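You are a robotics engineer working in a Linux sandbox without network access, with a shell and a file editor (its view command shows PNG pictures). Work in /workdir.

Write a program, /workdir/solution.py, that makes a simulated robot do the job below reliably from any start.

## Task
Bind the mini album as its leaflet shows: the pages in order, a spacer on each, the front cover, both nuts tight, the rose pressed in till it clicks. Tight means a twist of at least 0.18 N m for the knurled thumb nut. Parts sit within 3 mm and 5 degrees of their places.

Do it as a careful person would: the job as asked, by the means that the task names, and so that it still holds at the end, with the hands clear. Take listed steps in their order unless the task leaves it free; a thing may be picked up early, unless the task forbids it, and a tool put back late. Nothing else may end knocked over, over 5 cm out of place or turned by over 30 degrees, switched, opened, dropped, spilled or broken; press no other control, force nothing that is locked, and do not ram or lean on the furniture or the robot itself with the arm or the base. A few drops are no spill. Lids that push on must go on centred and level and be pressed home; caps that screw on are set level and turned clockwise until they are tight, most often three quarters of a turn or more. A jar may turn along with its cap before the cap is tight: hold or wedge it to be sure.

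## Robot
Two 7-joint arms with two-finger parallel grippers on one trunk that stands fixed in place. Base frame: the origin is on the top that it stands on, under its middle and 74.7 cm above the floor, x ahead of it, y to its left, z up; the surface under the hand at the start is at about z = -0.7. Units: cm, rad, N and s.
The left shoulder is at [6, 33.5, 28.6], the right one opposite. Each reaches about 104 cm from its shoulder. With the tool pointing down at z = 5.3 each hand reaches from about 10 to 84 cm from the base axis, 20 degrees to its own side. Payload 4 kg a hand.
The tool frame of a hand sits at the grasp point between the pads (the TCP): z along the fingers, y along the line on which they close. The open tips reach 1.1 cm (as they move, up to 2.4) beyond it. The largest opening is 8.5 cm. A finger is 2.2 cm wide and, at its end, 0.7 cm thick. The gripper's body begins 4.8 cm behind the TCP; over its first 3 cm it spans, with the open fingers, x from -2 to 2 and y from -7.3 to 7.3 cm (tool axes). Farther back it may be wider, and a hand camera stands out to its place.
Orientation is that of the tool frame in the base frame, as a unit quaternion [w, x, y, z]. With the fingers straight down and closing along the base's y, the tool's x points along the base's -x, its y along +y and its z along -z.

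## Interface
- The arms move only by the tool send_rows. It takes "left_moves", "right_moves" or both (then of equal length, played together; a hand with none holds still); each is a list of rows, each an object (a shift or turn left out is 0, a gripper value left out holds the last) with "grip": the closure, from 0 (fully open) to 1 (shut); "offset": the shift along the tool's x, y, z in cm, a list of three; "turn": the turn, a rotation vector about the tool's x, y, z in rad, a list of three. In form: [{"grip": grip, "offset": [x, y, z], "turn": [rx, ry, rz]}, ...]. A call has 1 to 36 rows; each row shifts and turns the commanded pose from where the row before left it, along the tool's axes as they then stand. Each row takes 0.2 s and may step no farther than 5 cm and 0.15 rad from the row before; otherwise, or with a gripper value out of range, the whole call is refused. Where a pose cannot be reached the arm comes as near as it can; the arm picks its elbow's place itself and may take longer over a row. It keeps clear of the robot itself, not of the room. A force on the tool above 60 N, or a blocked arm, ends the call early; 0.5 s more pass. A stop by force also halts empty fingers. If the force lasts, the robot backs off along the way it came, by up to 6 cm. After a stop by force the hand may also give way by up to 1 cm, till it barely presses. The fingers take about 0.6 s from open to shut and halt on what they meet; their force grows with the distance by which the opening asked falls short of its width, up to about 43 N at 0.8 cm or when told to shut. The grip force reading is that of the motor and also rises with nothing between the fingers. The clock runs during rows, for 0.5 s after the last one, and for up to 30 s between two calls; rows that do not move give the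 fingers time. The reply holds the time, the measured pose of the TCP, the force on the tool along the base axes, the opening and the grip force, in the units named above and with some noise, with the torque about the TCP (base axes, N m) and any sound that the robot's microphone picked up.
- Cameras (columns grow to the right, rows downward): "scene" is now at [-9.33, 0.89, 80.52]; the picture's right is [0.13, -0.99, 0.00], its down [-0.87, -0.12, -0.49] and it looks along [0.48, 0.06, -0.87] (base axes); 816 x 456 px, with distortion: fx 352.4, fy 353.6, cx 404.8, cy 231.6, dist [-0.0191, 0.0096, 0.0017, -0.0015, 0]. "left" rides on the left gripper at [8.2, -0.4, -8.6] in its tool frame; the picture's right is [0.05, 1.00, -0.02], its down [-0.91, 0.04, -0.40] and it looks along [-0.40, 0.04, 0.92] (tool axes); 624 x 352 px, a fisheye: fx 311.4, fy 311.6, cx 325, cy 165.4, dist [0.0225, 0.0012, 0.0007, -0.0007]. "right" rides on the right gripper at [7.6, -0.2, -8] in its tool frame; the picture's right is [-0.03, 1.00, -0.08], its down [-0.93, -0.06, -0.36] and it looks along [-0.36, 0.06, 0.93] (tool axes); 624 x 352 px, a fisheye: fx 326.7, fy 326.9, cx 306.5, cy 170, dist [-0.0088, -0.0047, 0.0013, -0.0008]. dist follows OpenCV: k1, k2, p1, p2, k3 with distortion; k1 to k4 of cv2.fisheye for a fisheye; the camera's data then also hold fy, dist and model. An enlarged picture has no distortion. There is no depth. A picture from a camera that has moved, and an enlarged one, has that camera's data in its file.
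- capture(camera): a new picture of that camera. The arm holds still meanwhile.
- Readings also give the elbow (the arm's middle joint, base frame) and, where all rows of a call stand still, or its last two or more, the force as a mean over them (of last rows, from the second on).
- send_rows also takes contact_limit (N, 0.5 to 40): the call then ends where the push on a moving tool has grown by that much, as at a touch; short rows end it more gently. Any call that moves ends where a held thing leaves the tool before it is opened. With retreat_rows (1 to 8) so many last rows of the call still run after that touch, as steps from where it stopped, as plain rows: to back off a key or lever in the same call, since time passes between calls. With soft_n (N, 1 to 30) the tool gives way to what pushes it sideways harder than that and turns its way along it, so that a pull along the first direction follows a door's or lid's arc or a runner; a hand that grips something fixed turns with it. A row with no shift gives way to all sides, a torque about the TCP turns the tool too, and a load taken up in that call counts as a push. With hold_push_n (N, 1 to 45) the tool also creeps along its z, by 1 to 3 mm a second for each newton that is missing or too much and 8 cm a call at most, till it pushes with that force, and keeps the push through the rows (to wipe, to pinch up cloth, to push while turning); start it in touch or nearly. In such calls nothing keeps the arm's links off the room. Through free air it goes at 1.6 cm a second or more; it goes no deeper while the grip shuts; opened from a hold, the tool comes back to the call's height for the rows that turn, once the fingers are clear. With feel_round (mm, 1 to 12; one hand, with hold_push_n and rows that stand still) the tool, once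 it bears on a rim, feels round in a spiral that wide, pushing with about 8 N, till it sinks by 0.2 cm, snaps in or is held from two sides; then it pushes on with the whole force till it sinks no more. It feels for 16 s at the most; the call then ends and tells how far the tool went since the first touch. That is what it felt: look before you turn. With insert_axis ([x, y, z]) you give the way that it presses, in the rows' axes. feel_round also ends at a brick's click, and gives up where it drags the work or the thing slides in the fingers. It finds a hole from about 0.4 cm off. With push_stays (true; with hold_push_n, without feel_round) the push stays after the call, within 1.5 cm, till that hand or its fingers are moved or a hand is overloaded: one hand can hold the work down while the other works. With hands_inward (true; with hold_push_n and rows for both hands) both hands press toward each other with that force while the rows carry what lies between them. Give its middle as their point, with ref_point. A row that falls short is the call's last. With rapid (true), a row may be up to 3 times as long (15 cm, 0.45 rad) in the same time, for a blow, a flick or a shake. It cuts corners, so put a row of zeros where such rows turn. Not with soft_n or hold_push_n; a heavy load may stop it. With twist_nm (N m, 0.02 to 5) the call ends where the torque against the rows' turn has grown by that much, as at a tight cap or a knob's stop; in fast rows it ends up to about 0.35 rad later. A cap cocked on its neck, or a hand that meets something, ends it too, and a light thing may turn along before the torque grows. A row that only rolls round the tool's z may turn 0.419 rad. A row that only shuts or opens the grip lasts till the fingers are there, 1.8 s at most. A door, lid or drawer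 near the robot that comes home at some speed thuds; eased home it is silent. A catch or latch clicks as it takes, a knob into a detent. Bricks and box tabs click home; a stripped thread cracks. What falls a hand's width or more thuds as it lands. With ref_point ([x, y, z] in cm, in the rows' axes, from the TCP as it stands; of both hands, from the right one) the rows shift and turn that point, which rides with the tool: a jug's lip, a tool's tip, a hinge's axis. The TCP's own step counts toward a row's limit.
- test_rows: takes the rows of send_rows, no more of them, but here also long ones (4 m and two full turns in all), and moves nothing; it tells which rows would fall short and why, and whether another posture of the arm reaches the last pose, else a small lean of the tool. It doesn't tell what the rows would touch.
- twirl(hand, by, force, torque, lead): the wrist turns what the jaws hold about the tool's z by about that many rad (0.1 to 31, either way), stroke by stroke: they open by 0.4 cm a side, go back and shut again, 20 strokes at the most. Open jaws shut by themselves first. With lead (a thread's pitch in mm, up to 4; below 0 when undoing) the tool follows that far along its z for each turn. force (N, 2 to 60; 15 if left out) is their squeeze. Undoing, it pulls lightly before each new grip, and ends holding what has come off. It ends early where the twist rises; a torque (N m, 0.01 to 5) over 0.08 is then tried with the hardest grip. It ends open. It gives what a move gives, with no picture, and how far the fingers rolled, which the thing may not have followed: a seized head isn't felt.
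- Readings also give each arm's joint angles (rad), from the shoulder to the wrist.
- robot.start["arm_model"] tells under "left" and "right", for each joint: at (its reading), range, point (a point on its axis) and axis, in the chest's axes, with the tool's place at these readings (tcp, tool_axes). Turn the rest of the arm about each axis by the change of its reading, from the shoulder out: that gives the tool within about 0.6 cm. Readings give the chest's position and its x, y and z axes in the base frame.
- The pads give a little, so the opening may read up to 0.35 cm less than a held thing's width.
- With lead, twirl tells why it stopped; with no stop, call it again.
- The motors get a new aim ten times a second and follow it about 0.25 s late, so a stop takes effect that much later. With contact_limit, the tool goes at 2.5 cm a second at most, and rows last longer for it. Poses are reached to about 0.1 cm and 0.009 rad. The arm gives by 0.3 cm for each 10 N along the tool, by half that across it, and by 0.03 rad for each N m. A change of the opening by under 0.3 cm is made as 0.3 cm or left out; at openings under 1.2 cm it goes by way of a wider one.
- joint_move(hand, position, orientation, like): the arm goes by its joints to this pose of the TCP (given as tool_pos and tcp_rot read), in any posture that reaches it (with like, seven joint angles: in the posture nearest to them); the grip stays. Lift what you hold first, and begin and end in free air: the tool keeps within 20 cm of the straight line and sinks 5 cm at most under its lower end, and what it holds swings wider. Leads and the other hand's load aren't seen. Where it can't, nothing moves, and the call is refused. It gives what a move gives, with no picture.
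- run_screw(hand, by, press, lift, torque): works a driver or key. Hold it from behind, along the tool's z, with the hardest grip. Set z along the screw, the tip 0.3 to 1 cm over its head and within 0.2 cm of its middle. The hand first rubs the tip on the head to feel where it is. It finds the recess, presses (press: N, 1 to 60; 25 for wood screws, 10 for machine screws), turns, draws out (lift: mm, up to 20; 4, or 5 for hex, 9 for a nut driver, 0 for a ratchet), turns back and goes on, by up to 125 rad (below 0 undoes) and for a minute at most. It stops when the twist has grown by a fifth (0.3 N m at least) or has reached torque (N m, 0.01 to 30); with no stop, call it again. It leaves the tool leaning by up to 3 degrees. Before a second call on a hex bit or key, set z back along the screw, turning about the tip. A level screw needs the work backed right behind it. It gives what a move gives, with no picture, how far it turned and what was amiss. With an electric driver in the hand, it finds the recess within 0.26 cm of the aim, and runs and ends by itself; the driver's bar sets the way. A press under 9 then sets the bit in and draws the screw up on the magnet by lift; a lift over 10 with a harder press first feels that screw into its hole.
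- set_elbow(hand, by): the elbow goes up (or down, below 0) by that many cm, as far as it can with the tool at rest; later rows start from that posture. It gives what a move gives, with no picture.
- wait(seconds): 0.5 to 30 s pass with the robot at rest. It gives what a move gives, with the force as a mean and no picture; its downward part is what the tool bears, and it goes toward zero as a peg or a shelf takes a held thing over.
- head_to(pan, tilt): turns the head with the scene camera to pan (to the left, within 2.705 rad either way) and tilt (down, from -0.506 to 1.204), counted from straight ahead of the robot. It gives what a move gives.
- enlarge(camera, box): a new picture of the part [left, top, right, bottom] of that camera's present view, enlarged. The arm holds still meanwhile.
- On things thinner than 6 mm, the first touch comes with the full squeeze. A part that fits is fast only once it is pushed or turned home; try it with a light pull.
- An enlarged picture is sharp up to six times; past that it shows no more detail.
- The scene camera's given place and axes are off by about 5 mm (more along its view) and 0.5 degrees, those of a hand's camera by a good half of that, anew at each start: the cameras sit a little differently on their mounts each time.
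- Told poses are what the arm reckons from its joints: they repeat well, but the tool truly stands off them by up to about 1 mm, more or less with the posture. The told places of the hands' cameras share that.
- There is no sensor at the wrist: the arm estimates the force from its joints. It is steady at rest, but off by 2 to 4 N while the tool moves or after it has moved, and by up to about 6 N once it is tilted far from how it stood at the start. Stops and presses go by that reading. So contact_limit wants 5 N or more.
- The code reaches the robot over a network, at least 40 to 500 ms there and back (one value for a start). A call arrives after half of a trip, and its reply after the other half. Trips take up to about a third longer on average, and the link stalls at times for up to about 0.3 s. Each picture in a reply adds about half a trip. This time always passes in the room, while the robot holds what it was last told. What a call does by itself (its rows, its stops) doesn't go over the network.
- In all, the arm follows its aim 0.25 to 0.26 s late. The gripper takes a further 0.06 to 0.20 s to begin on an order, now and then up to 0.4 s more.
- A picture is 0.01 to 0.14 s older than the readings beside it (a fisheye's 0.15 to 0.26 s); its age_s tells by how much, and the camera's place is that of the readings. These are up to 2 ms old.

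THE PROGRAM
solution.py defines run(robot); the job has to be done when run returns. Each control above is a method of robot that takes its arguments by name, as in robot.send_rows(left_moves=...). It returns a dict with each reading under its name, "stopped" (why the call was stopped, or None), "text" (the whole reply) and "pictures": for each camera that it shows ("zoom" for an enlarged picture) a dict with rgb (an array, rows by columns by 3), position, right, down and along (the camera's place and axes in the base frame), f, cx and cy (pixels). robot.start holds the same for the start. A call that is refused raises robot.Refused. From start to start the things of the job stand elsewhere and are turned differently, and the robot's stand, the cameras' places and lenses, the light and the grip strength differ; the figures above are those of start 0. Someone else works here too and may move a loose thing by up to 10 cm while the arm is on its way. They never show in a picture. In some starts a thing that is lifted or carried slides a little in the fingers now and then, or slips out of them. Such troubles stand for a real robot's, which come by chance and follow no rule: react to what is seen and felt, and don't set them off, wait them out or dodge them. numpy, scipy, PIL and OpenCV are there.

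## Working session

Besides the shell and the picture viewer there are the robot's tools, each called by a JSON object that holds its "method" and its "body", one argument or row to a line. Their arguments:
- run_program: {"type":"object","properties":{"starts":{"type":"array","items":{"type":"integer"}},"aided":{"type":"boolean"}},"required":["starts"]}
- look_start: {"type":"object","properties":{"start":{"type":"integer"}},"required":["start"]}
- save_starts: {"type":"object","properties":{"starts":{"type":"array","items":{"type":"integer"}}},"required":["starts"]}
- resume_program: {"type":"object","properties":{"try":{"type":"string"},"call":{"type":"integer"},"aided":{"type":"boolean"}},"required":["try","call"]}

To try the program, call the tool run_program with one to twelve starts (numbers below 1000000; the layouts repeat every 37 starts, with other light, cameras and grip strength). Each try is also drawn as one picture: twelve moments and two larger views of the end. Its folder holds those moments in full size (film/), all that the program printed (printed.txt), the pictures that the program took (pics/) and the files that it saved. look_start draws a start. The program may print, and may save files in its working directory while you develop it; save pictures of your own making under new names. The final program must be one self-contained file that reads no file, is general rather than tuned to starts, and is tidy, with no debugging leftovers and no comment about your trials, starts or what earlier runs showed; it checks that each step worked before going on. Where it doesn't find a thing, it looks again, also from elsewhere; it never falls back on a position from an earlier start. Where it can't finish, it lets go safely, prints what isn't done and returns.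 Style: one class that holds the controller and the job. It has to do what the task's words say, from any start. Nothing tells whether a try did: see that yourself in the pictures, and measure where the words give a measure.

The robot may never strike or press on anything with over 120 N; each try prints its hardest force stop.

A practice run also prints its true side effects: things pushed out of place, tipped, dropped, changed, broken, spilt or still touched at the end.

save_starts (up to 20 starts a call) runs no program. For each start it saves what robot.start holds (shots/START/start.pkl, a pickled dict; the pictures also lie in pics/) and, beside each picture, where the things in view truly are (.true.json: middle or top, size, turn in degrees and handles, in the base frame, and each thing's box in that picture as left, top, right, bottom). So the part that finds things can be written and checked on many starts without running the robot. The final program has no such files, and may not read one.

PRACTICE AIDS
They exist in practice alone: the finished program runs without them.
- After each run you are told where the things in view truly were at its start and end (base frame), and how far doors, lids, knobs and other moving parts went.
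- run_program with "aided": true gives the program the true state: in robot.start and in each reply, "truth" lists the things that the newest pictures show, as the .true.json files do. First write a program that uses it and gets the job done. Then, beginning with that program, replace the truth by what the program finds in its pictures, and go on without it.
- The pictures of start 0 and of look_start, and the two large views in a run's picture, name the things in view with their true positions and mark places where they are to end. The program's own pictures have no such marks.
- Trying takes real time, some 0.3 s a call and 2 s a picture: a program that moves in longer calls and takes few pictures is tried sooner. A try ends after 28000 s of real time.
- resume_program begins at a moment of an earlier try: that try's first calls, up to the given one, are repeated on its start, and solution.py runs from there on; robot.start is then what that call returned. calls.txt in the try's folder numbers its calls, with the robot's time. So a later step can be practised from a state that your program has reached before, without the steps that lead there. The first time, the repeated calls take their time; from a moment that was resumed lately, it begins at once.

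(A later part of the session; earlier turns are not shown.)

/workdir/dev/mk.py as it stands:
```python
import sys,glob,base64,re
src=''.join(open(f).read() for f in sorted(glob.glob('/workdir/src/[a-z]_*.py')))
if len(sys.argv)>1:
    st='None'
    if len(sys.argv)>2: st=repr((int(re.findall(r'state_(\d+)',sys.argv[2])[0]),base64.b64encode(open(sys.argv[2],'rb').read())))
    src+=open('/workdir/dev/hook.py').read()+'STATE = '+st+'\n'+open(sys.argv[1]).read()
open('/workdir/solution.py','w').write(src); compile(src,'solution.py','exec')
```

{"method": "run_program", "body": {
  "starts": [177,178,179,180,181,182,183,184,185,186],
  "aided": true
}}

```text
start 177: the program ran to its end; ended at 1379 s after 839 calls; force stops 0; side effects: none; picture: runs/037_start177/film.png
truly, at the start (base frame, cm): red album page middle [22.7, 29.4, 1.2], turned -85.0 degrees; spine spacer middle [41.2, -34.8, 0.4], turned 96.0 degrees; orange album page middle [37.6, 14.4, 1.2], turned -85.0 degrees; spine spacer middle [42.2, -38.6, 0.4], turned -86.0 degrees; green album page middle [41.0, -22.8, 1.2], turned -85.0 degrees; spine spacer middle [42.5, -43.9, 0.4], turned -85.0 degrees; blue album page middle [36.0, 30.6, 1.2], turned -85.0 degrees; spine spacer middle [27.2, -36.7, 0.4], turned 94.0 degrees; purple album page middle [24.2, 13.2, 1.2], turned -85.0 degrees; spine spacer middle [29.3, -40.7, 0.4], turned 95.0 degrees; album front cover middle [26.0, -25.6, 1.3], turned 171.0 degrees; knurled thumb nut middle [30.3, -45.9, 0.5], turned -107.0 degrees; knurled thumb nut middle [24.6, -47.5, 0.5], turned -25.0 degrees; resin rose middle [41.5, 2.8, 0.9], turned -85.0 degrees; light box leaflet middle [61.2, -24.7, 12.0], turned -85.0 degrees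; album leaflet middle [56.2, 24.1, 12.0], turned -85.0 degrees
truly, at the end (base frame, cm): red album page middle [30.7, -5.0, 0.8], turned -85.0 degrees; spine spacer middle [30.2, 0.4, 0.9], turned 95.0 degrees; orange album page middle [30.7, -5.0, 1.8], turned -85.0 degrees; spine spacer middle [30.2, 0.4, 1.9], turned -85.0 degrees; green album page middle [30.7, -5.0, 2.8], turned -85.0 degrees; spine spacer middle [30.2, 0.3, 2.9], turned -85.0 degrees; blue album page middle [30.7, -5.0, 3.8], turned -85.0 degrees; spine spacer middle [30.2, 0.3, 3.9], turned 95.0 degrees; purple album page middle [30.7, -5.0, 4.8], turned -85.0 degrees; spine spacer middle [30.2, 0.3, 4.9], turned 95.0 degrees; album front cover middle [30.8, -5.0, 6.0], turned -85.0 degrees; knurled thumb nut middle [26.9, 0.1, 6.3], turned 155.0 degrees; knurled thumb nut middle [33.6, 0.7, 6.3], turned -122.0 degrees; resin rose middle [30.1, -6.4, 6.8], turned -85.0 degrees
Trying again: the red page has slipped out of the fingers.
Trying again: the orange page has slipped out of the fingers.
Trying again: the green page has slipped out of the fingers.
Trying again: no green page is to be seen within reach.
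Trying again: the blue page has slipped out of the fingers.
Trying again: the purple page has slipped out of the fingers.
Trying again: the front cover has slipped out of the fingers.

start 178: the program ran to its end; ended at 1252 s after 734 calls; force stops 0; side effects: none; picture: runs/037_start178/film.png
truly, at the start (base frame, cm): red album page middle [36.5, 38.1, 1.7], turned -100.0 degrees; spine spacer middle [38.6, -29.3, 0.8], turned -76.0 degrees; orange album page middle [47.1, 19.5, 1.7], turned -100.0 degrees; spine spacer middle [40.0, -33.9, 0.8], turned -93.0 degrees; green album page middle [40.6, -17.8, 1.7], turned -100.0 degrees; spine spacer middle [36.5, -40.6, 0.8], turned 72.0 degrees; blue album page middle [49.9, 35.8, 1.7], turned -100.0 degrees; spine spacer middle [25.2, -27.0, 0.8], turned 80.0 degrees; purple album page middle [33.7, 21.8, 1.7], turned -100.0 degrees; spine spacer middle [24.3, -32.2, 0.8], turned -124.0 degrees; album front cover middle [27.2, -15.5, 1.8], turned -103.0 degrees; knurled thumb nut middle [28.8, -38.6, 1.0], turned -140.0 degrees; knurled thumb nut middle [20.6, -35.3, 1.0], turned 108.0 degrees; resin rose middle [47.9, 7.1, 1.3], turned -100.0 degrees; light box leaflet middle [59.5, -24.7, 13.4], turned -100.0 degrees; album leaflet middle [67.2, 19.7, 13.4], turned -100.0 degrees
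truly, at the end (base frame, cm): red album page middle [35.3, 2.3, 1.2], turned -100.0 degrees; spine spacer middle [36.2, 7.7, 2.4], turned -100.0 degrees; orange album page middle [35.3, 2.3, 2.2], turned -100.0 degrees; spine spacer middle [36.2, 7.7, 4.4], turned -100.0 degrees; green album page middle [35.2, 2.3, 3.3], turned -100.0 degrees; spine spacer middle [36.2, 7.7, 5.5], turned 80.0 degrees; blue album page middle [35.3, 2.3, 4.3], turned -100.0 degrees; spine spacer middle [36.2, 7.7, 1.3], turned 80.0 degrees; purple album page middle [35.2, 2.3, 5.4], turned -100.0 degrees; spine spacer middle [36.2, 7.7, 3.4], turned -100.0 degrees; album front cover middle [35.2, 2.3, 6.5], turned -101.0 degrees; knurled thumb nut middle [39.5, 7.1, 6.8], turned 65.0 degrees; knurled thumb nut middle [32.9, 8.3, 6.8], turned 33.0 degrees; resin rose middle [34.2, 1.1, 7.4], turned -99.0 degrees
Trying again: the nut has slipped out of the fingers.
Trying again: the nut is no longer where it was.
Trying again: the nut has slipped out of the fingers.
Trying again: the rose has slipped out of the fingers.

start 179: the program ran to its end; ended at 1585 s after 768 calls; force stops 0; side effects: none; picture: runs/037_start179/film.png
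truly, at the start (base frame, cm): red album page middle [36.1, 37.6, 1.5], turned -100.0 degrees; spine spacer middle [38.7, -30.4, 0.7], turned 97.0 degrees; orange album page middle [46.7, 18.7, 1.5], turned -100.0 degrees; spine spacer middle [37.5, -36.4, 0.7], turned 90.0 degrees; green album page middle [39.8, -18.9, 1.5], turned -100.0 degrees; spine spacer middle [34.9, -41.6, 0.7], turned 80.0 degrees; blue album page middle [49.6, 35.2, 1.5], turned -100.0 degrees; spine spacer middle [25.5, -28.3, 0.7], turned 77.0 degrees; purple album page middle [33.1, 21.2, 1.5], turned -100.0 degrees; spine spacer middle [22.3, -31.8, 0.7], turned -110.0 degrees; album front cover middle [27.6, -16.7, 1.6], turned -103.0 degrees; knurled thumb nut middle [26.0, -37.5, 0.8], turned -124.0 degrees; knurled thumb nut middle [16.8, -36.9, 0.8], turned 141.0 degrees; resin rose middle [47.4, 6.2, 1.2], turned -100.0 degrees; light box leaflet middle [58.6, -25.7, 13.0], turned -100.0 degrees; album leaflet middle [66.6, 18.6, 13.0], turned -100.0 degrees
truly, at the end (base frame, cm): red album page middle [34.6, 1.5, 1.1], turned -101.0 degrees; spine spacer middle [35.6, 6.9, 2.2], turned 79.0 degrees; orange album page middle [34.6, 1.5, 2.1], turned -101.0 degrees; spine spacer middle [35.6, 6.9, 4.3], turned 79.0 degrees; green album page middle [34.6, 1.5, 3.2], turned -101.0 degrees; spine spacer middle [35.6, 6.9, 5.4], turned 79.0 degrees; blue album page middle [34.6, 1.5, 4.2], turned -101.0 degrees; spine spacer middle [35.6, 6.9, 1.2], turned 79.0 degrees; purple album page middle [34.6, 1.5, 5.3], turned -101.0 degrees; spine spacer middle [35.6, 6.9, 3.3], turned -100.0 degrees; album front cover middle [34.6, 1.5, 6.4], turned -101.0 degrees; knurled thumb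 nut middle [32.2, 7.5, 6.7], turned 175.0 degrees; knurled thumb nut middle [39.0, 6.3, 6.7], turned 53.0 degrees; resin rose middle [33.6, 0.3, 7.3], turned -90.0 degrees
Trying again: the blue page has slipped out of the fingers.
Trying again: the nut has slipped out of the fingers.
Trying again: the nut has slipped out of the fingers.
Trying again: the rose has slipped out of the fingers.

start 180: the program ran to its end; ended at 1383 s after 812 calls; force stops 0; side effects: none; picture: runs/037_start180/film.png
truly, at the start (base frame, cm): red album page middle [34.1, 39.7, 1.4], turned -97.0 degrees; spine spacer middle [39.8, -26.3, 0.5], turned -99.0 degrees; orange album page middle [45.6, 21.4, 1.4], turned -97.0 degrees; spine spacer middle [37.8, -35.1, 0.5], turned 65.0 degrees; green album page middle [40.7, -16.5, 1.4], turned -97.0 degrees; spine spacer middle [37.9, -40.1, 0.5], turned 77.0 degrees; blue album page middle [47.7, 37.9, 1.4], turned -97.0 degrees; spine spacer middle [23.7, -26.0, 0.5], turned -82.0 degrees; purple album page middle [32.0, 23.2, 1.4], turned -97.0 degrees; spine spacer middle [22.8, -32.1, 0.5], turned 72.0 degrees; album front cover middle [27.1, -14.8, 1.5], turned -97.0 degrees; knurled thumb nut middle [29.5, -37.6, 0.7], turned -55.0 degrees; knurled thumb nut middle [19.7, -36.5, 0.7], turned 104.0 degrees; resin rose middle [46.9, 8.9, 1.0], turned -97.0 degrees; light box leaflet middle [59.8, -22.4, 12.9], turned -97.0 degrees; album leaflet middle [66.2, 21.7, 12.9], turned -97.0 degrees
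truly, at the end (base frame, cm): red album page middle [34.5, 3.5, 0.9], turned -97.0 degrees; spine spacer middle [35.2, 9.0, 1.0], turned -97.0 degrees; orange album page middle [34.5, 3.5, 2.0], turned -97.0 degrees; spine spacer middle [35.2, 9.0, 4.2], turned 83.0 degrees; green album page middle [34.5, 3.5, 3.0], turned -97.0 degrees; spine spacer middle [35.2, 9.0, 5.2], turned 83.0 degrees; blue album page middle [34.5, 3.5, 4.0], turned -97.0 degrees; spine spacer middle [35.2, 9.0, 2.1], turned -97.0 degrees; purple album page middle [34.5, 3.5, 5.1], turned -97.0 degrees; spine spacer middle [35.2, 9.0, 3.1], turned 83.0 degrees; album front cover middle [34.5, 3.5, 6.3], turned -97.0 degrees; knurled thumb nut middle [38.5, 8.5, 6.6], turned -171.0 degrees; knurled thumb nut middle [31.7, 9.5, 6.6], turned -15.0 degrees; resin rose middle [33.5, 2.2, 7.2], turned -97.0 degrees
Trying again: the red page has slipped out of the fingers.
Trying again: the spacer has slipped out of the fingers.
Trying again: the orange page has slipped out of the fingers.
Trying again: the spacer has slipped out of the fingers.
Trying again: the green page has slipped out of the fingers.
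Trying again: the blue page has slipped out of the fingers.
Trying again: the spacer has slipped out of the fingers.
Trying again: the purple page has slipped out of the fingers.
Trying again: the front cover has slipped out of the fingers.

start 181: the program ran to its end; ended at 1841 s after 1050 calls; force stops 0; side effects: none; picture: runs/037_start181/film.png
truly, at the start (base frame, cm): red album page middle [28.4, 45.1, 1.2], turned -89.0 degrees; spine spacer middle [43.0, -20.6, 0.4], turned 104.0 degrees; orange album page middle [42.5, 28.4, 1.2], turned -89.0 degrees; spine spacer middle [45.3, -27.4, 0.4], turned -82.0 degrees; green album page middle [43.0, -10.2, 1.2], turned -89.0 degrees; spine spacer middle [43.1, -34.3, 0.4], turned 101.0 degrees; blue album page middle [42.3, 45.3, 1.2], turned -89.0 degrees; spine spacer middle [30.8, -22.7, 0.4], turned 91.0 degrees; purple album page middle [28.6, 28.3, 1.2], turned -89.0 degrees; spine spacer middle [28.1, -28.5, 0.4], turned 79.0 degrees; album front cover middle [30.4, -10.6, 1.3], turned -91.0 degrees; knurled thumb nut middle [32.0, -34.9, 0.5], turned -69.0 degrees; knurled thumb nut middle [23.0, -34.0, 0.5], turned -4.0 degrees; resin rose middle [45.6, 16.1, 0.9], turned -89.0 degrees; light box leaflet middle [62.6, -13.1, 13.2], turned -89.0 degrees; album leaflet middle [62.6, 33.5, 13.2], turned -89.0 degrees
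truly, at the end (base frame, cm): red album page middle [33.8, 9.0, 0.8], turned -90.0 degrees; spine spacer middle [33.8, 14.6, 0.9], turned 91.0 degrees; orange album page middle [33.9, 9.0, 1.8], turned -90.0 degrees; spine spacer middle [33.8, 14.5, 4.1], turned -90.0 degrees; green album page middle [33.9, 9.0, 2.8], turned -89.0 degrees; spine spacer middle [33.8, 14.5, 5.2], turned -90.0 degrees; blue album page middle [33.9, 9.0, 3.9], turned -90.0 degrees; spine spacer middle [33.8, 14.6, 2.0], turned 90.0 degrees; purple album page middle [33.8, 9.0, 4.9], turned -90.0 degrees; spine spacer middle [33.8, 14.5, 3.0], turned 90.0 degrees; album front cover middle [33.8, 9.0, 6.2], turned -90.0 degrees; knurled thumb nut middle [30.3, 14.6, 6.5], turned 34.0 degrees; knurled thumb nut middle [40.5, 7.3, 0.7], turned -122.0 degrees; resin rose middle [45.6, 16.1, 0.9], turned -89.0 degrees
Trying again: the nut has slipped out of the fingers.
Trying again: the nut has slipped out of the fingers.
Trying again: no nut is to be seen within reach.
Trying again: no nut is to be seen within reach.
Trying again: no nut is to be seen within reach.
Trying again: no nut is to be seen within reach.
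GIVING UP no nut is to be seen within reach

start 182: the program ran to its end; ended at 2009 s after 1188 calls; force stops 0; side effects: al nut1 was dropped, not set down; picture: runs/037_start182/film.png
truly, at the start (base frame, cm): red album page middle [31.2, 41.4, 1.6], turned -98.0 degrees; spine spacer middle [35.1, -25.7, 0.8], turned 106.0 degrees; orange album page middle [42.2, 23.4, 1.6], turned -98.0 degrees; spine spacer middle [34.7, -30.2, 0.8], turned -82.0 degrees; green album page middle [37.0, -13.6, 1.6], turned -98.0 degrees; spine spacer middle [35.6, -34.7, 0.8], turned 94.0 degrees; blue album page middle [44.5, 39.6, 1.6], turned -98.0 degrees; spine spacer middle [20.2, -23.4, 0.8], turned 97.0 degrees; purple album page middle [28.9, 25.3, 1.6], turned -98.0 degrees; spine spacer middle [21.1, -29.3, 0.8], turned -93.0 degrees; album front cover middle [24.9, -10.5, 1.7], turned -101.0 degrees; knurled thumb nut middle [21.5, -34.3, 0.9], turned -104.0 degrees; knurled thumb nut middle [15.8, -33.0, 0.9], turned 16.0 degrees; resin rose middle [43.4, 11.2, 1.3], turned -98.0 degrees; light box leaflet middle [56.1, -20.1, 12.8], turned -98.0 degrees; album leaflet middle [61.8, 25.4, 12.8], turned -100.0 degrees
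truly, at the end (base frame, cm): red album page middle [31.1, 6.1, 1.2], turned -98.0 degrees; spine spacer middle [31.9, 11.5, 2.3], turned 82.0 degrees; orange album page middle [31.1, 6.1, 2.2], turned -99.0 degrees; spine spacer middle [31.8, 11.5, 4.4], turned -98.0 degrees; green album page middle [31.1, 6.1, 3.2], turned -98.0 degrees; spine spacer middle [31.8, 11.5, 5.4], turned -98.0 degrees; blue album page middle [31.1, 6.1, 4.2], turned -98.0 degrees; spine spacer middle [31.8, 11.5, 1.3], turned 82.0 degrees; purple album page middle [31.1, 6.1, 5.2], turned -98.0 degrees; spine spacer middle [31.8, 11.5, 3.4], turned -98.0 degrees; album front cover middle [31.1, 6.1, 6.5], turned -98.0 degrees; knurled thumb nut middle [28.5, 12.0, 6.7], turned 22.0 degrees; knurled thumb nut middle [37.3, -1.4, 1.2], turned 143.0 degrees; resin rose middle [43.4, 11.2, 1.3], turned -98.0 degrees
Trying again: the orange page has slipped out of the fingers.
Trying again: the spacer is no longer where it was.
Trying again: the nut has slipped out of the fingers.
Trying again: the nut is no longer where it was.
Trying again: the fingers didn't get the nut.
Trying again: the nut doesn't go onto the posts.
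Trying again: the fingers didn't get the nut.
Trying again: the nut has slipped out of the fingers.
Trying again: the nut has slipped out of the fingers.
Trying again: no nut is to be seen within reach.
Trying again: no nut is to be seen within reach.
Trying again: no nut is to be seen within reach.
GIVING UP no nut is to be seen within reach

start 183: the program ran to its end; ended at 912 s after 538 calls; force stops 0; side effects: none; picture: runs/037_start183/film.png
truly, at the start (base frame, cm): red album page middle [24.4, 28.6, 1.2], turned -81.0 degrees; spine spacer middle [50.0, -34.2, 0.4], turned 110.0 degrees; orange album page middle [40.5, 14.1, 1.2], turned -81.0 degrees; spine spacer middle [50.4, -39.5, 0.4], turned -68.0 degrees; green album page middle [46.4, -23.8, 1.2], turned -81.0 degrees; spine spacer middle [48.6, -46.5, 0.4], turned 95.0 degrees; blue album page middle [38.0, 30.6, 1.2], turned -81.0 degrees; spine spacer middle [32.9, -39.1, 0.4], turned 100.0 degrees; purple album page middle [26.9, 12.0, 1.2], turned -81.0 degrees; spine spacer middle [34.2, -42.8, 0.4], turned -84.0 degrees; album front cover middle [34.5, -25.8, 1.3], turned -80.0 degrees; knurled thumb nut middle [36.1, -46.3, 0.5], turned -166.0 degrees; knurled thumb nut middle [32.2, -50.9, 0.5], turned 6.0 degrees; resin rose middle [45.3, 2.4, 0.9], turned -81.0 degrees; light box leaflet middle [66.3, -24.1, 13.2], turned -81.0 degrees; album leaflet middle [59.5, 20.4, 13.2], turned -81.0 degrees
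truly, at the end (base frame, cm): red album page middle [34.7, -6.2, 0.8], turned -81.0 degrees; spine spacer middle [50.0, -34.2, 0.4], turned 110.0 degrees; orange album page middle [39.3, 0.7, 4.3], turned -80.0 degrees; spine spacer middle [50.4, -39.5, 0.4], turned -68.0 degrees; green album page middle [46.4, -23.8, 1.2], turned -81.0 degrees; spine spacer middle [48.6, -46.5, 0.4], turned 95.0 degrees; blue album page middle [38.0, 30.6, 1.2], turned -81.0 degrees; spine spacer middle [33.8, -0.8, 0.9], turned 99.0 degrees; purple album page middle [26.9, 12.0, 1.2], turned -81.0 degrees; spine spacer middle [34.2, -42.8, 0.4], turned -84.0 degrees; album front cover middle [34.5, -25.8, 1.3], turned -80.0 degrees; knurled thumb nut middle [36.1, -46.3, 0.5], turned -166.0 degrees; knurled thumb nut middle [32.2, -50.9, 0.5], turned 6.0 degrees; resin rose middle [45.3, 2.4, 0.9], turned -81.0 degrees
Trying again: the red page has slipped out of the fingers.
Trying again: the orange page has slipped out of the fingers.
Trying again: no orange page is to be seen within reach.
Trying again: no orange page is to be seen within reach.
Trying again: no orange page is to be seen within reach.
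Trying again: no orange page is to be seen within reach.
GIVING UP no orange page is to be seen within reach

start 184: the program ran to its end; ended at 1815 s after 991 calls; force stops 0; side effects: none; picture: runs/037_start184/film.png
truly, at the start (base frame, cm): red album page middle [27.4, 45.4, 2.0], turned -93.0 degrees; spine spacer middle [37.3, -18.9, 1.2], turned 80.0 degrees; orange album page middle [39.9, 28.4, 2.0], turned -93.0 degrees; spine spacer middle [35.5, -25.5, 1.2], turned 82.0 degrees; green album page middle [37.9, -8.9, 2.0], turned -93.0 degrees; spine spacer middle [36.7, -32.3, 1.2], turned -83.0 degrees; blue album page middle [40.8, 44.7, 2.0], turned -93.0 degrees; spine spacer middle [24.9, -20.0, 1.2], turned 78.0 degrees; purple album page middle [26.5, 29.1, 2.0], turned -93.0 degrees; spine spacer middle [23.4, -26.0, 1.2], turned 77.0 degrees; album front cover middle [25.3, -7.9, 2.1], turned -85.0 degrees; knurled thumb nut middle [26.2, -31.9, 1.3], turned -79.0 degrees; knurled thumb nut middle [18.5, -32.2, 1.3], turned 179.0 degrees; resin rose middle [42.1, 16.3, 1.7], turned -93.0 degrees; light box leaflet middle [57.5, -13.8, 12.2], turned -93.0 degrees; album leaflet middle [58.8, 31.9, 12.2], turned -91.0 degrees
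truly, at the end (base frame, cm): red album page middle [30.3, 10.2, 1.6], turned -94.0 degrees; spine spacer middle [30.6, 15.6, 1.7], turned 86.0 degrees; orange album page middle [30.3, 10.2, 2.6], turned -94.0 degrees; spine spacer middle [30.6, 15.5, 4.7], turned 87.0 degrees; green album page middle [30.3, 10.2, 3.6], turned -94.0 degrees; spine spacer middle [30.7, 15.5, 5.7], turned 86.0 degrees; blue album page middle [30.3, 10.2, 4.6], turned -94.0 degrees; spine spacer middle [30.6, 15.6, 2.7], turned 86.0 degrees; purple album page middle [30.3, 10.2, 5.6], turned -93.0 degrees; spine spacer middle [30.7, 15.5, 3.7], turned 86.0 degrees; album front cover middle [30.2, 10.2, 6.8], turned -94.0 degrees; knurled thumb nut middle [27.3, 15.8, 7.1], turned 51.0 degrees; knurled thumb nut middle [33.9, 15.4, 7.1], turned -45.0 degrees; resin rose middle [29.4, 8.9, 7.6], turned -35.0 degrees
Trying again: the nut has slipped out of the fingers.
Trying again: no nut is to be seen within reach.
Trying again: the fingers didn't get the nut.
Trying again: the nut has slipped out of the fingers.
Trying again: the rose has slipped out of the fingers.
Trying again: no rose is to be seen within reach.

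start 185: the program ran to its end; ended at 2683 s after 1362 calls; force stops 0; side effects: none; picture: runs/037_start185/film.png
truly, at the start (base frame, cm): red album page middle [33.1, 42.1, 1.3], turned -99.0 degrees; spine spacer middle [36.1, -20.2, 0.5], turned 79.0 degrees; orange album page middle [43.5, 24.5, 1.3], turned -99.0 degrees; spine spacer middle [35.8, -27.9, 0.5], turned 79.0 degrees; green album page middle [37.9, -11.1, 1.3], turned -99.0 degrees; spine spacer middle [33.7, -32.8, 0.5], turned 82.0 degrees; blue album page middle [45.9, 40.0, 1.3], turned -99.0 degrees; spine spacer middle [24.8, -20.4, 0.5], turned -108.0 degrees; purple album page middle [30.7, 26.5, 1.3], turned -99.0 degrees; spine spacer middle [23.6, -25.6, 0.5], turned 88.0 degrees; album front cover middle [25.1, -9.6, 1.4], turned -90.0 degrees; knurled thumb nut middle [25.1, -33.1, 0.6], turned -128.0 degrees; knurled thumb nut middle [20.2, -30.5, 0.6], turned 24.0 degrees; resin rose middle [44.5, 12.7, 1.0], turned -99.0 degrees; light box leaflet middle [57.1, -18.6, 13.3], turned -99.0 degrees; album leaflet middle [63.4, 27.2, 13.3], turned -99.0 degrees
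truly, at the end (base frame, cm): red album page middle [32.5, 8.0, 0.9], turned -99.0 degrees; spine spacer middle [33.4, 13.0, 1.0], turned 81.0 degrees; orange album page middle [32.6, 8.0, 1.8], turned -99.0 degrees; spine spacer middle [33.4, 13.0, 4.0], turned 81.0 degrees; green album page middle [32.6, 7.9, 2.8], turned -99.0 degrees; blue album page middle [32.6, 7.9, 3.8], turned -99.0 degrees; purple album page middle [32.5, 7.9, 4.8], turned -99.0 degrees; album front cover middle [32.5, 7.9, 6.0], turned -99.0 degrees; knurled thumb nut middle [36.0, -16.3, 1.1], turned -15.0 degrees; knurled thumb nut middle [30.1, 13.6, 6.2], turned -175.0 degrees; resin rose middle [44.5, 12.7, 1.0], turned -99.0 degrees
Trying again: the spacer has slipped out of the fingers.
Trying again: the fingers met something beside the spacer.
Trying again: the fingers met something beside the spacer.
Trying again: the front cover has slipped out of the fingers.
Trying again: the front cover doesn't go all the way down.
Trying again: the nut has slipped out of the fingers.
Trying again: the fingers didn't get the nut.
Trying again: the nut has slipped out of the fingers.
Trying again: the upturned nut has slipped out of the fingers.
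Trying again: no nut is to be seen within reach.
Trying again: the nut on its side is no longer where it was.
Trying again: no nut is to be seen within reach.
GIVING UP no nut is to be seen within reach

start 186: the program ran to its end; ended at 830 s after 425 calls; force stops 0; side effects: none; picture: runs/037_start186/film.png
truly, at the start (base frame, cm): red album page middle [32.3, 15.4, 1.3], turned -102.0 degrees; spine spacer middle [31.9, -50.7, 0.4], turned 100.0 degrees; orange album page middle [42.0, -3.2, 1.2], turned -102.0 degrees; spine spacer middle [30.9, -55.8, 0.4], turned 78.0 degrees; green album page middle [34.3, -39.5, 1.3], turned -102.0 degrees; spine spacer middle [31.3, -59.9, 0.4], turned 81.0 degrees; blue album page middle [45.3, 12.6, 1.3], turned -102.0 degrees; spine spacer middle [19.5, -49.1, 0.4], turned 70.0 degrees; purple album page middle [28.9, -0.4, 1.3], turned -102.0 degrees; spine spacer middle [15.7, -53.0, 0.4], turned 70.0 degrees; album front cover middle [21.3, -36.7, 1.3], turned -102.0 degrees; knurled thumb nut middle [21.5, -57.9, 0.6], turned -34.0 degrees; knurled thumb nut middle [13.5, -56.6, 0.6], turned -37.0 degrees; resin rose middle [42.3, -15.4, 0.9], turned -102.0 degrees; album leaflet middle [61.8, -2.9, 13.1], turned -101.0 degrees; light box leaflet middle [53.0, -47.5, 13.1], turned -102.0 degrees
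truly, at the end (base frame, cm): red album page middle [29.7, -19.6, 0.8], turned -102.0 degrees; spine spacer middle [30.8, -14.4, 0.9], turned -102.0 degrees; orange album page middle [35.6, -16.2, 4.5], turned -125.0 degrees; spine spacer middle [30.9, -55.8, 0.4], turned 78.0 degrees; green album page middle [34.3, -39.5, 1.3], turned -102.0 degrees; spine spacer middle [31.3, -59.9, 0.4], turned 81.0 degrees; blue album page middle [45.3, 12.6, 1.3], turned -102.0 degrees; spine spacer middle [19.5, -49.1, 0.4], turned 70.0 degrees; purple album page middle [28.9, -0.4, 1.3], turned -102.0 degrees; spine spacer middle [15.7, -53.0, 0.4], turned 70.0 degrees; album front cover middle [21.3, -36.7, 1.3], turned -102.0 degrees; knurled thumb nut middle [21.5, -57.9, 0.6], turned -34.0 degrees; knurled thumb nut middle [13.5, -56.6, 0.6], turned -37.0 degrees; resin rose middle [42.3, -15.4, 0.9], turned -102.0 degrees
Trying again: the red page has slipped out of the fingers.
Trying again: the orange page has slipped out of the fingers.
Trying again: no orange page is to be seen within reach.
Trying again: no orange page is to be seen within reach.
Trying again: no orange page is to be seen within reach.
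Trying again: no orange page is to be seen within reach.
GIVING UP joint_move was refused: it found no way there; nothing moved
```

```bash
cd /workdir; for s in 183 186 181; do echo "=== $s"; n=$(grep -n "FORCED drop" runs/037_start$s/log.txt | tail -1 | cut -d: -f1); sed -n "$n,\$p" runs/037_start$s/log.txt | grep -v "swing off" | head -12 | cut -c1-200; done; tail -5 runs/037_start186/log.txt | cut -c1-200
```

```text
=== 183
 158  246.4  FORCED drop of orange page 0.62 [ 5.05 12.23  8.38] [-0.076 -0.044 -0.017]
 160  249.0  TROUBLE in thread the orange page has slipped out of the fingers
 179  277.6  FORCED search v46 [('orange page', '1.00')] [([5.6, 6.0, 4.0], 55)]
 179  277.6  plan NONE [('orange page', '[38.4   6.11  4.28] [-0.091  0.965  0.169]')]
 238  386.4  TROUBLE in whereabouts no orange page is to be seen within reach
 249  405.2  FORCED search v67 [('orange page', '1.00')] [([5.6, 6.0, 4.0], 55)]
 249  405.2  plan NONE [('orange page', '[38.43  6.15  4.32] [-0.09   0.965  0.17 ]')]
 258  423.4  FORCED search v72 [('orange page', '0.78')] [([5.6, 6.0, 4.0], 55)]
 258  423.4  plan 1  left cost 91.6 side 1.57 lean 0.45 shift -0.0 turn 0.00 [0.05 0.03 0.21] [ 0.002  0.    -0.005]
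 262  434.1  look_at v73 orange page [0.3, 0.2] None | album: None 
 320  534.1  TROUBLE in whereabouts no orange page is to be seen within reach
 331  552.8  FORCED search v94 [('orange page', '1.00'), ('orange page', '0.79')] [([5.6, 6.0, 4.0], 55)]
=== 186
 155  300.3  FORCED drop of orange page 0.67 [ 4.19 11.14  8.92] [ 0.009 -0.082 -0.028]
 157  303.5  TROUBLE in thread the orange page has slipped out of the fingers
 168  324.4  FORCED search v43 [('orange page', '1.00')] [([5.1, 4.5, 4.1], 56)]
 168  324.4  plan NONE [('orange page', '[ 38.7  -11.9    4.42] [ 0.266  0.963 -0.584]')]
 225  440.6  TROUBLE in whereabouts no orange page is to be seen within reach
 283  554.0  TROUBLE in whereabouts no orange page is to be seen within reach
 341  665.8  TROUBLE in whereabouts no orange page is to be seen within reach
 356  695.2  FORCED search v97 [('orange page', '0.82')] [([5.1, 4.5, 4.1], 56)]
 356  695.2  plan 1  left cost 94.3 side 1.57 lean 0.45 shift -0.0 turn 0.00 [-0.01  0.06  0.19] [ 0.006 -0.001 -0.001]
 360  705.5  look_at v98 orange page [0.22, 0.19] None | album: None 
 418  817.8  TROUBLE in whereabouts no orange page is to be seen within reach
 420  821.9  TROUBLE in call joint_move was refused: it found no way there; nothing moved
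=== 181
 572  889.0  FORCED drop of nut 0.86 [ 6.19 -1.56  9.92] [0.017 0.015 0.008]
 574  891.5  TROUBLE in thread the nut has slipped out of the fingers
 585  910.4  FORCED search v136 [('nut', '0.82')] [([6.7, -1.7, 0.4], 171)]
 585  910.4  plan 1  right cost 45.7 side 3.14 lean 0.30 shift 0.2 turn 0.00 [ 6.92 -7.48  1.59] [0.004 0.006 0.001]
 590  929.1  look_at v137 nut [0.27, 0.25, 0.24] None | album: None 
 649 1039.1  TROUBLE in whereabouts no nut is to be seen within reach
 664 1065.6  FORCED search v159 [('nut', '0.75')] [([6.7, -1.7, 0.4], 171)]
 664 1065.6  plan 1  left cost 43.8 side 3.14 lean 0.00 shift -0.0 turn 0.00 [ 6.75 -7.52  1.49] [ 0.023  0.328 -0.031]
 668 1083.9  look_at v160 nut [0.47, 0.43, 0.42] None | album: None 
 677 1102.5  FORCED search v165 [('nut on its side', '0.84')] [([6.7, -1.7, 0.4], 171)]
 677 1102.5  plan NONE [('nut on its side', '[53.22 11.41  1.28] [ 0.014 -0.013  1.613]')]
 736 1220.2  TROUBLE in whereabouts no nut is to be seen within reach
 418  817.8  TROUBLE in whereabouts no orange page is to be seen within reach
 420  821.9  TROUBLE in call joint_move was refused: it found no way there; nothing moved
 421  823.8  GIVING UP joint_move was refused: it found no way there; nothing moved
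 421  823.8  ==== checkpoint end 22:39:51 cpu 160
 424  829.7  swing off [-0.399  0.014 -0.405 -0.013  0.005  0.002  0.   ]
```

```bash
cd /workdir && for s in 182 185; do echo "=== $s"; n=$(grep -n "FORCED drop of nut" runs/037_start$s/log.txt | head -1 | cut -d: -f1); sed -n "$n,\$p" runs/037_start$s/log.txt | grep -E "FORCED|TROUBLE|plan|shut|checkpoint" | head -36 | cut -c12-175; done
```

```text
=== 182
  FORCED drop of nut 0.70 [ 3.52 -9.5   9.81] [ 0.004  0.036 -0.048]
  TROUBLE in thread the nut has slipped out of the fingers
  FORCED search v122 [('nut', '0.85')] [([3.0, -8.5, 0.4], 7)]
  plan 1  right cost 28.3 side 1.57 lean 0.30 shift -0.0 turn 0.00 [  3.36 -13.85   0.84] [ 0.005 -0.005 -0.001]
  TROUBLE in pick_up the nut is no longer where it was
  FORCED search v127 [('nut', '0.86')] [([3.0, -8.5, 0.4], 7)]
  plan 1  left cost 44.6 side -1.57 lean -0.30 shift 0.0 turn 0.00 [  3.31 -13.88   0.86] [ 0.005 -0.005 -0.002]
  shut 0.0 62.4 [0.4, -1.7, 2.6]
  TROUBLE in pick_up the fingers didn't get the nut
  FORCED search v132 [('nut', '0.85')] [([2.8, -8.4, 0.4], 8)]
  plan 1  right cost 63.3 side 1.57 lean 0.60 shift -0.0 turn 0.00 [  3.12 -13.64   0.84] [ 0.004 -0.006 -0.001]
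  shut 2.44 86.8 [0.1, 0.1, 1.7]
  TROUBLE in thread the nut doesn't go onto the posts
  FORCED search v164 [('nut', '0.85')] [([2.8, -8.4, 0.4], 8)]
  plan 1  left cost 80.0 side -1.57 lean -0.30 shift 0.0 turn 0.00 [  3.04 -13.73   0.86] [ 0.004 -0.005 -0.001]
  shut 0.0 76.9 [-0.2, -1.8, 3.3]
  TROUBLE in pick_up the fingers didn't get the nut
  FORCED search v172 [('nut', '0.83')] [([3.0, -8.3, 0.4], 8)]
  plan 1  right cost 92.0 side 1.57 lean 0.60 shift -0.0 turn 0.00 [  3.28 -13.7    0.84] [ 0.005 -0.004 -0.   ]
  shut 2.41 86.8 [-0.6, 0.7, 1.7]
  ==== checkpoint 12 tightening the first nut 22:50:07 cpu 133
  ==== checkpoint 13 setting on the second nut 22:59:11 cpu 134
  plan 1  left cost 24.0 side 0.00 lean -0.30 shift 0.2 turn 0.00 [ -9.66 -45.9    0.86] [-0.003 -0.004 -0.001]
  shut 2.49 86.2 [-0.8, -1.9, 0.1]
  TROUBLE in pick_up the nut has slipped out of the fingers
  FORCED search v187 [('nut', '0.98')] [([-9.8, -41.0, 0.3], 0)]
  plan 1  left cost 29.0 side 0.79 lean -0.30 shift 0.2 turn 0.00 [ -9.67 -46.09   0.86] [-0.003 -0.005 -0.001]
  shut 2.49 87.4 [-0.1, -1.3, 0.8]
  FORCED drop of nut 0.72 [ 6.24 -6.77  9.5 ] [-0.001  0.056 -0.012]
  TROUBLE in thread the nut has slipped out of the fingers
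  FORCED search v194 [('upturned nut', '0.94')] [([7.2, -6.6, 0.6], 167)]
  plan 1 FORCED turn of upturned nut left cost 105.6 side 3.14 lean 0.00 shift -0.0 turn 4.71 [  7.31 -11.88   1.23] [-0.018  0.236  0.02 ]
  TROUBLE in whereabouts no nut is to be seen within reach
  FORCED search v216 [('upturned nut', '0.94')] [([7.2, -6.6, 0.6], 167)]
  plan 1 FORCED turn of upturned nut left cost 121.9 side 3.14 lean 0.00 shift -0.0 turn 4.71 [  7.18 -11.96   1.32] [-0.033  0.214  0.021]
  FORCED search v228 [('nut on its side', '0.90')] [([7.2, -6.6, 0.6], 167)]
=== 185
  FORCED drop of nut 0.80 [ 1.22 -3.62  9.86] [-0.021 -0.022  1.236]
  TROUBLE in thread the nut has slipped out of the fingers
  shut 0.0 36.4 [1.5, -1.6, -1.9]
  FORCED search v140 [('nut', '0.93')] [([1.5, -4.1, 5.5], 2)]
  plan 1  right cost 21.5 side 3.14 lean 0.30 shift 0.2 turn 0.00 [ 1.85 -8.54  6.14] [ 0.002 -0.011  0.   ]
  shut 0.0 35.0 [0.9, 2.7, 1.4]
  TROUBLE in pick_up the fingers didn't get the nut
  FORCED search v147 [('nut on its side', '0.86')] [([8.2, -8.1, 0.7], 90)]
  plan 1 FORCED turn of nut on its side right cost 82.7 side 3.14 lean 0.00 shift 0.0 turn 4.71 [  6.73 -19.52   0.81] [-0.006 -0.006 -1.572]
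  FORCED search v152 [('nut on its side', '0.85')] [([8.2, -8.1, 0.7], 90)]
  plan 1 FORCED turn of nut on its side right cost 106.2 side -1.57 lean 0.30 shift 0.0 turn 4.71 [  7.92 -12.71   0.81] [ 0.     0.    -1.423]
  plan 1 FORCED turn of nut on its side left cost 23.4 side 3.14 lean -0.57 shift -0.6 turn 4.71 [  8.35 -13.61   0.55] [-0.031  0.028  1.676]
  shut 2.4 47.0 [0.8, 1.3, 1.6]
  plan 1  right cost 2.7 side 2.36 lean 0.00 shift -0.0 turn 0.00 [  8.01 -32.16   0.77] [-0.004 -0.003 -0.031]
  shut 2.36 46.4 [1.0, 0.8, -0.3]
  ==== checkpoint 12 tightening the first nut 22:55:51 cpu 115
  ==== checkpoint 13 setting on the second nut 23:06:42 cpu 116
  plan 1  left cost 4.3 side -1.57 lean 0.00 shift 0.0 turn 0.00 [ -0.5  -46.35   0.79] [-0.002 -0.004 -0.003]
  shut 2.36 46.8 [0.8, 1.6, -1.0]
  TROUBLE in swing the nut has slipped out of the fingers
  FORCED search v172 [('upturned nut', '0.99')] [([10.8, -11.6, 0.1], 180)]
  plan 1 FORCED turn of upturned nut right cost 26.4 side 1.57 lean 1.00 shift -0.0 turn 4.71 [ 11.2  -16.06   0.81] [ 0.001 -0.005  0.   ]
  shut 2.36 46.5 [4.0, 0.3, -0.5]
  TROUBLE in swing the upturned nut has slipped out of the fingers
  FORCED search v178 [('nut on its side', '0.85')] [([7.3, -23.4, 0.6], 155)]
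  plan 1 FORCED turn of nut on its side left cost 82.6 side 0.00 lean 0.00 shift 0.0 turn 4.71 [  6.71 -19.63   0.79] [-0.006 -0.006 -1.574]
  FORCED search v183 [('nut on its side', '0.88')] [([7.3, -23.4, 0.6], 155)]
  plan 1 FORCED turn of nut on its side left cost 22.7 side 3.14 lean -0.57 shift -0.6 turn 4.71 [ 10.26 -19.54   0.79] [-0.    0.    1.58]
  FORCED search v188 [('nut on its side', '0.83')] [([7.3, -23.4, 0.6], 155)]
  plan NONE [('nut on its side', '[51.05  7.99  1.29] [ 0.019 -0.019  1.569]')]
  FORCED search v192 [('nut on its side', '0.83')] [([7.3, -23.4, 0.6], 155)]
  plan 1 FORCED turn of nut on its side left cost 83.2 side 0.00 lean 0.00 shift 0.0 turn 4.71 [ -2.63 -19.67   0.79] [-0.006 -0.006 -1.578]
  FORCED search v197 [('nut on its side', '0.81')] [([7.3, -23.4, 0.6], 155)]
  plan 1 FORCED turn of nut on its side left cost 83.2 side 0.00 lean 0.00 shift 0.0 turn 5.50 [ -6.3  -19.7    0.79] [-0.005 -0.005 -1.579]
  FORCED search v203 [('upturned nut', '0.81')] [([7.3, -23.4, 0.6], 155)]
  plan 1 FORCED turn of upturned nut right cost 9.5 side -1.57 lean 1.00 shift 0.0 turn 4.71 [  7.27 -28.81   1.4 ] [0.408 0.004 0.063]
```

```bash
cd /workdir && for s in 182 184 185; do echo "== $s"; grep -B5 "didn't get the nut" runs/037_start$s/log.txt | grep -v "stopped in row" | cut -c12-170; done
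```

```text
== 182
  plan 1  left cost 44.6 side -1.57 lean -0.30 shift 0.0 turn 0.00 [  3.31 -13.88   0.86] [ 0.005 -0.005 -0.002]
  look_at v128 nut [0.92, 0.9, 0.88] [-0.28 -0.51  0.61] [ 0.014  0.004 -0.   ] | album: [  3.03 -14.39   1.46] [ 0.018 -0.002 -0.002] 
  look_at v129 nut [0.77, 0.27] [ 0.   -0.11 -0.13] [ 0.009 -0.001  0.   ] | album: [  3.03 -14.49   1.33] [ 0.027 -0.003 -0.002]
  lower 1.20 short 0.00 [0.3, -0.2, -1.5] err [-0.016 -0.005  0.015]
  shut 0.0 62.4 [0.4, -1.7, 2.6]
  TROUBLE in pick_up the fingers didn't get the nut

  plan 1  left cost 80.0 side -1.57 lean -0.30 shift 0.0 turn 0.00 [  3.04 -13.73   0.86] [ 0.004 -0.005 -0.001]
  look_at v165 nut [0.92, 0.92, 0.9] [-0.27 -0.53  0.66] [ 0.013  0.007 -0.   ] | album: [  2.76 -14.26   1.52] [ 0.018  0.002 -0.001] 
  look_at v166 nut [0.72, 0.35] [-0.03 -0.16 -0.11] [0.008 0.    0.   ] | album: [  2.73 -14.42   1.41] [ 0.026  0.002 -0.001]
  lower 1.20 short 0.00 [0.2, -1.8, 1.5] err [-0.039 -0.034 -0.01 ]
  shut 0.0 76.9 [-0.2, -1.8, 3.3]
  TROUBLE in pick_up the fingers didn't get the nut
== 184
  look_at v158 nut [0.93, 0.3, 0.29] [ 0.02 -0.03  0.02] [-0.    -0.001  0.   ] | album: [-0.31 -6.66  6.97] [ 0.202 -0.326 -0.003]
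  lower 1.20 short 0.38 [-2.5, 0.1, 2.5] err [0. 0. 0.]
  shut 0.0 45.1 [-2.7, -1.1, 4.5]
  TROUBLE in pick_up the fingers didn't get the nut
== 185
  plan 1  right cost 21.5 side 3.14 lean 0.30 shift 0.2 turn 0.00 [ 1.85 -8.54  6.14] [ 0.002 -0.011  0.   ]
  look_at v141 nut [0.81, 0.78, 0.77] [-0.38 -0.75  0.17] [ 0.004  0.005 -0.   ] | album: [ 1.47 -9.29  6.3 ] [ 0.007 -0.006  0.   ] 
  look_at v142 nut [0.87, 0.27] [ 0.04 -0.01 -0.08] [ 0.002 -0.001 -0.   ] | album: [ 1.51 -9.3   6.22] [ 0.008 -0.007  0.   ]
  lower 1.20 short 0.00 [1.2, 2.5, 2.3] err [ 0.01  -0.01   0.027]
  shut 0.0 35.0 [0.9, 2.7, 1.4]
  TROUBLE in pick_up the fingers didn't get the nut
```

```bash
cd /workdir && python3 dev/mk.py && cp solution.py dev/solution_v4_clean.py && mkdir -p dev/src_bak10 && cp src/*.py dev/src_bak10/ && tail -4 solution.py && grep -c "" solution.py
```

```text
def run(robot):
    AlbumBinder(robot).bind()
1535
```

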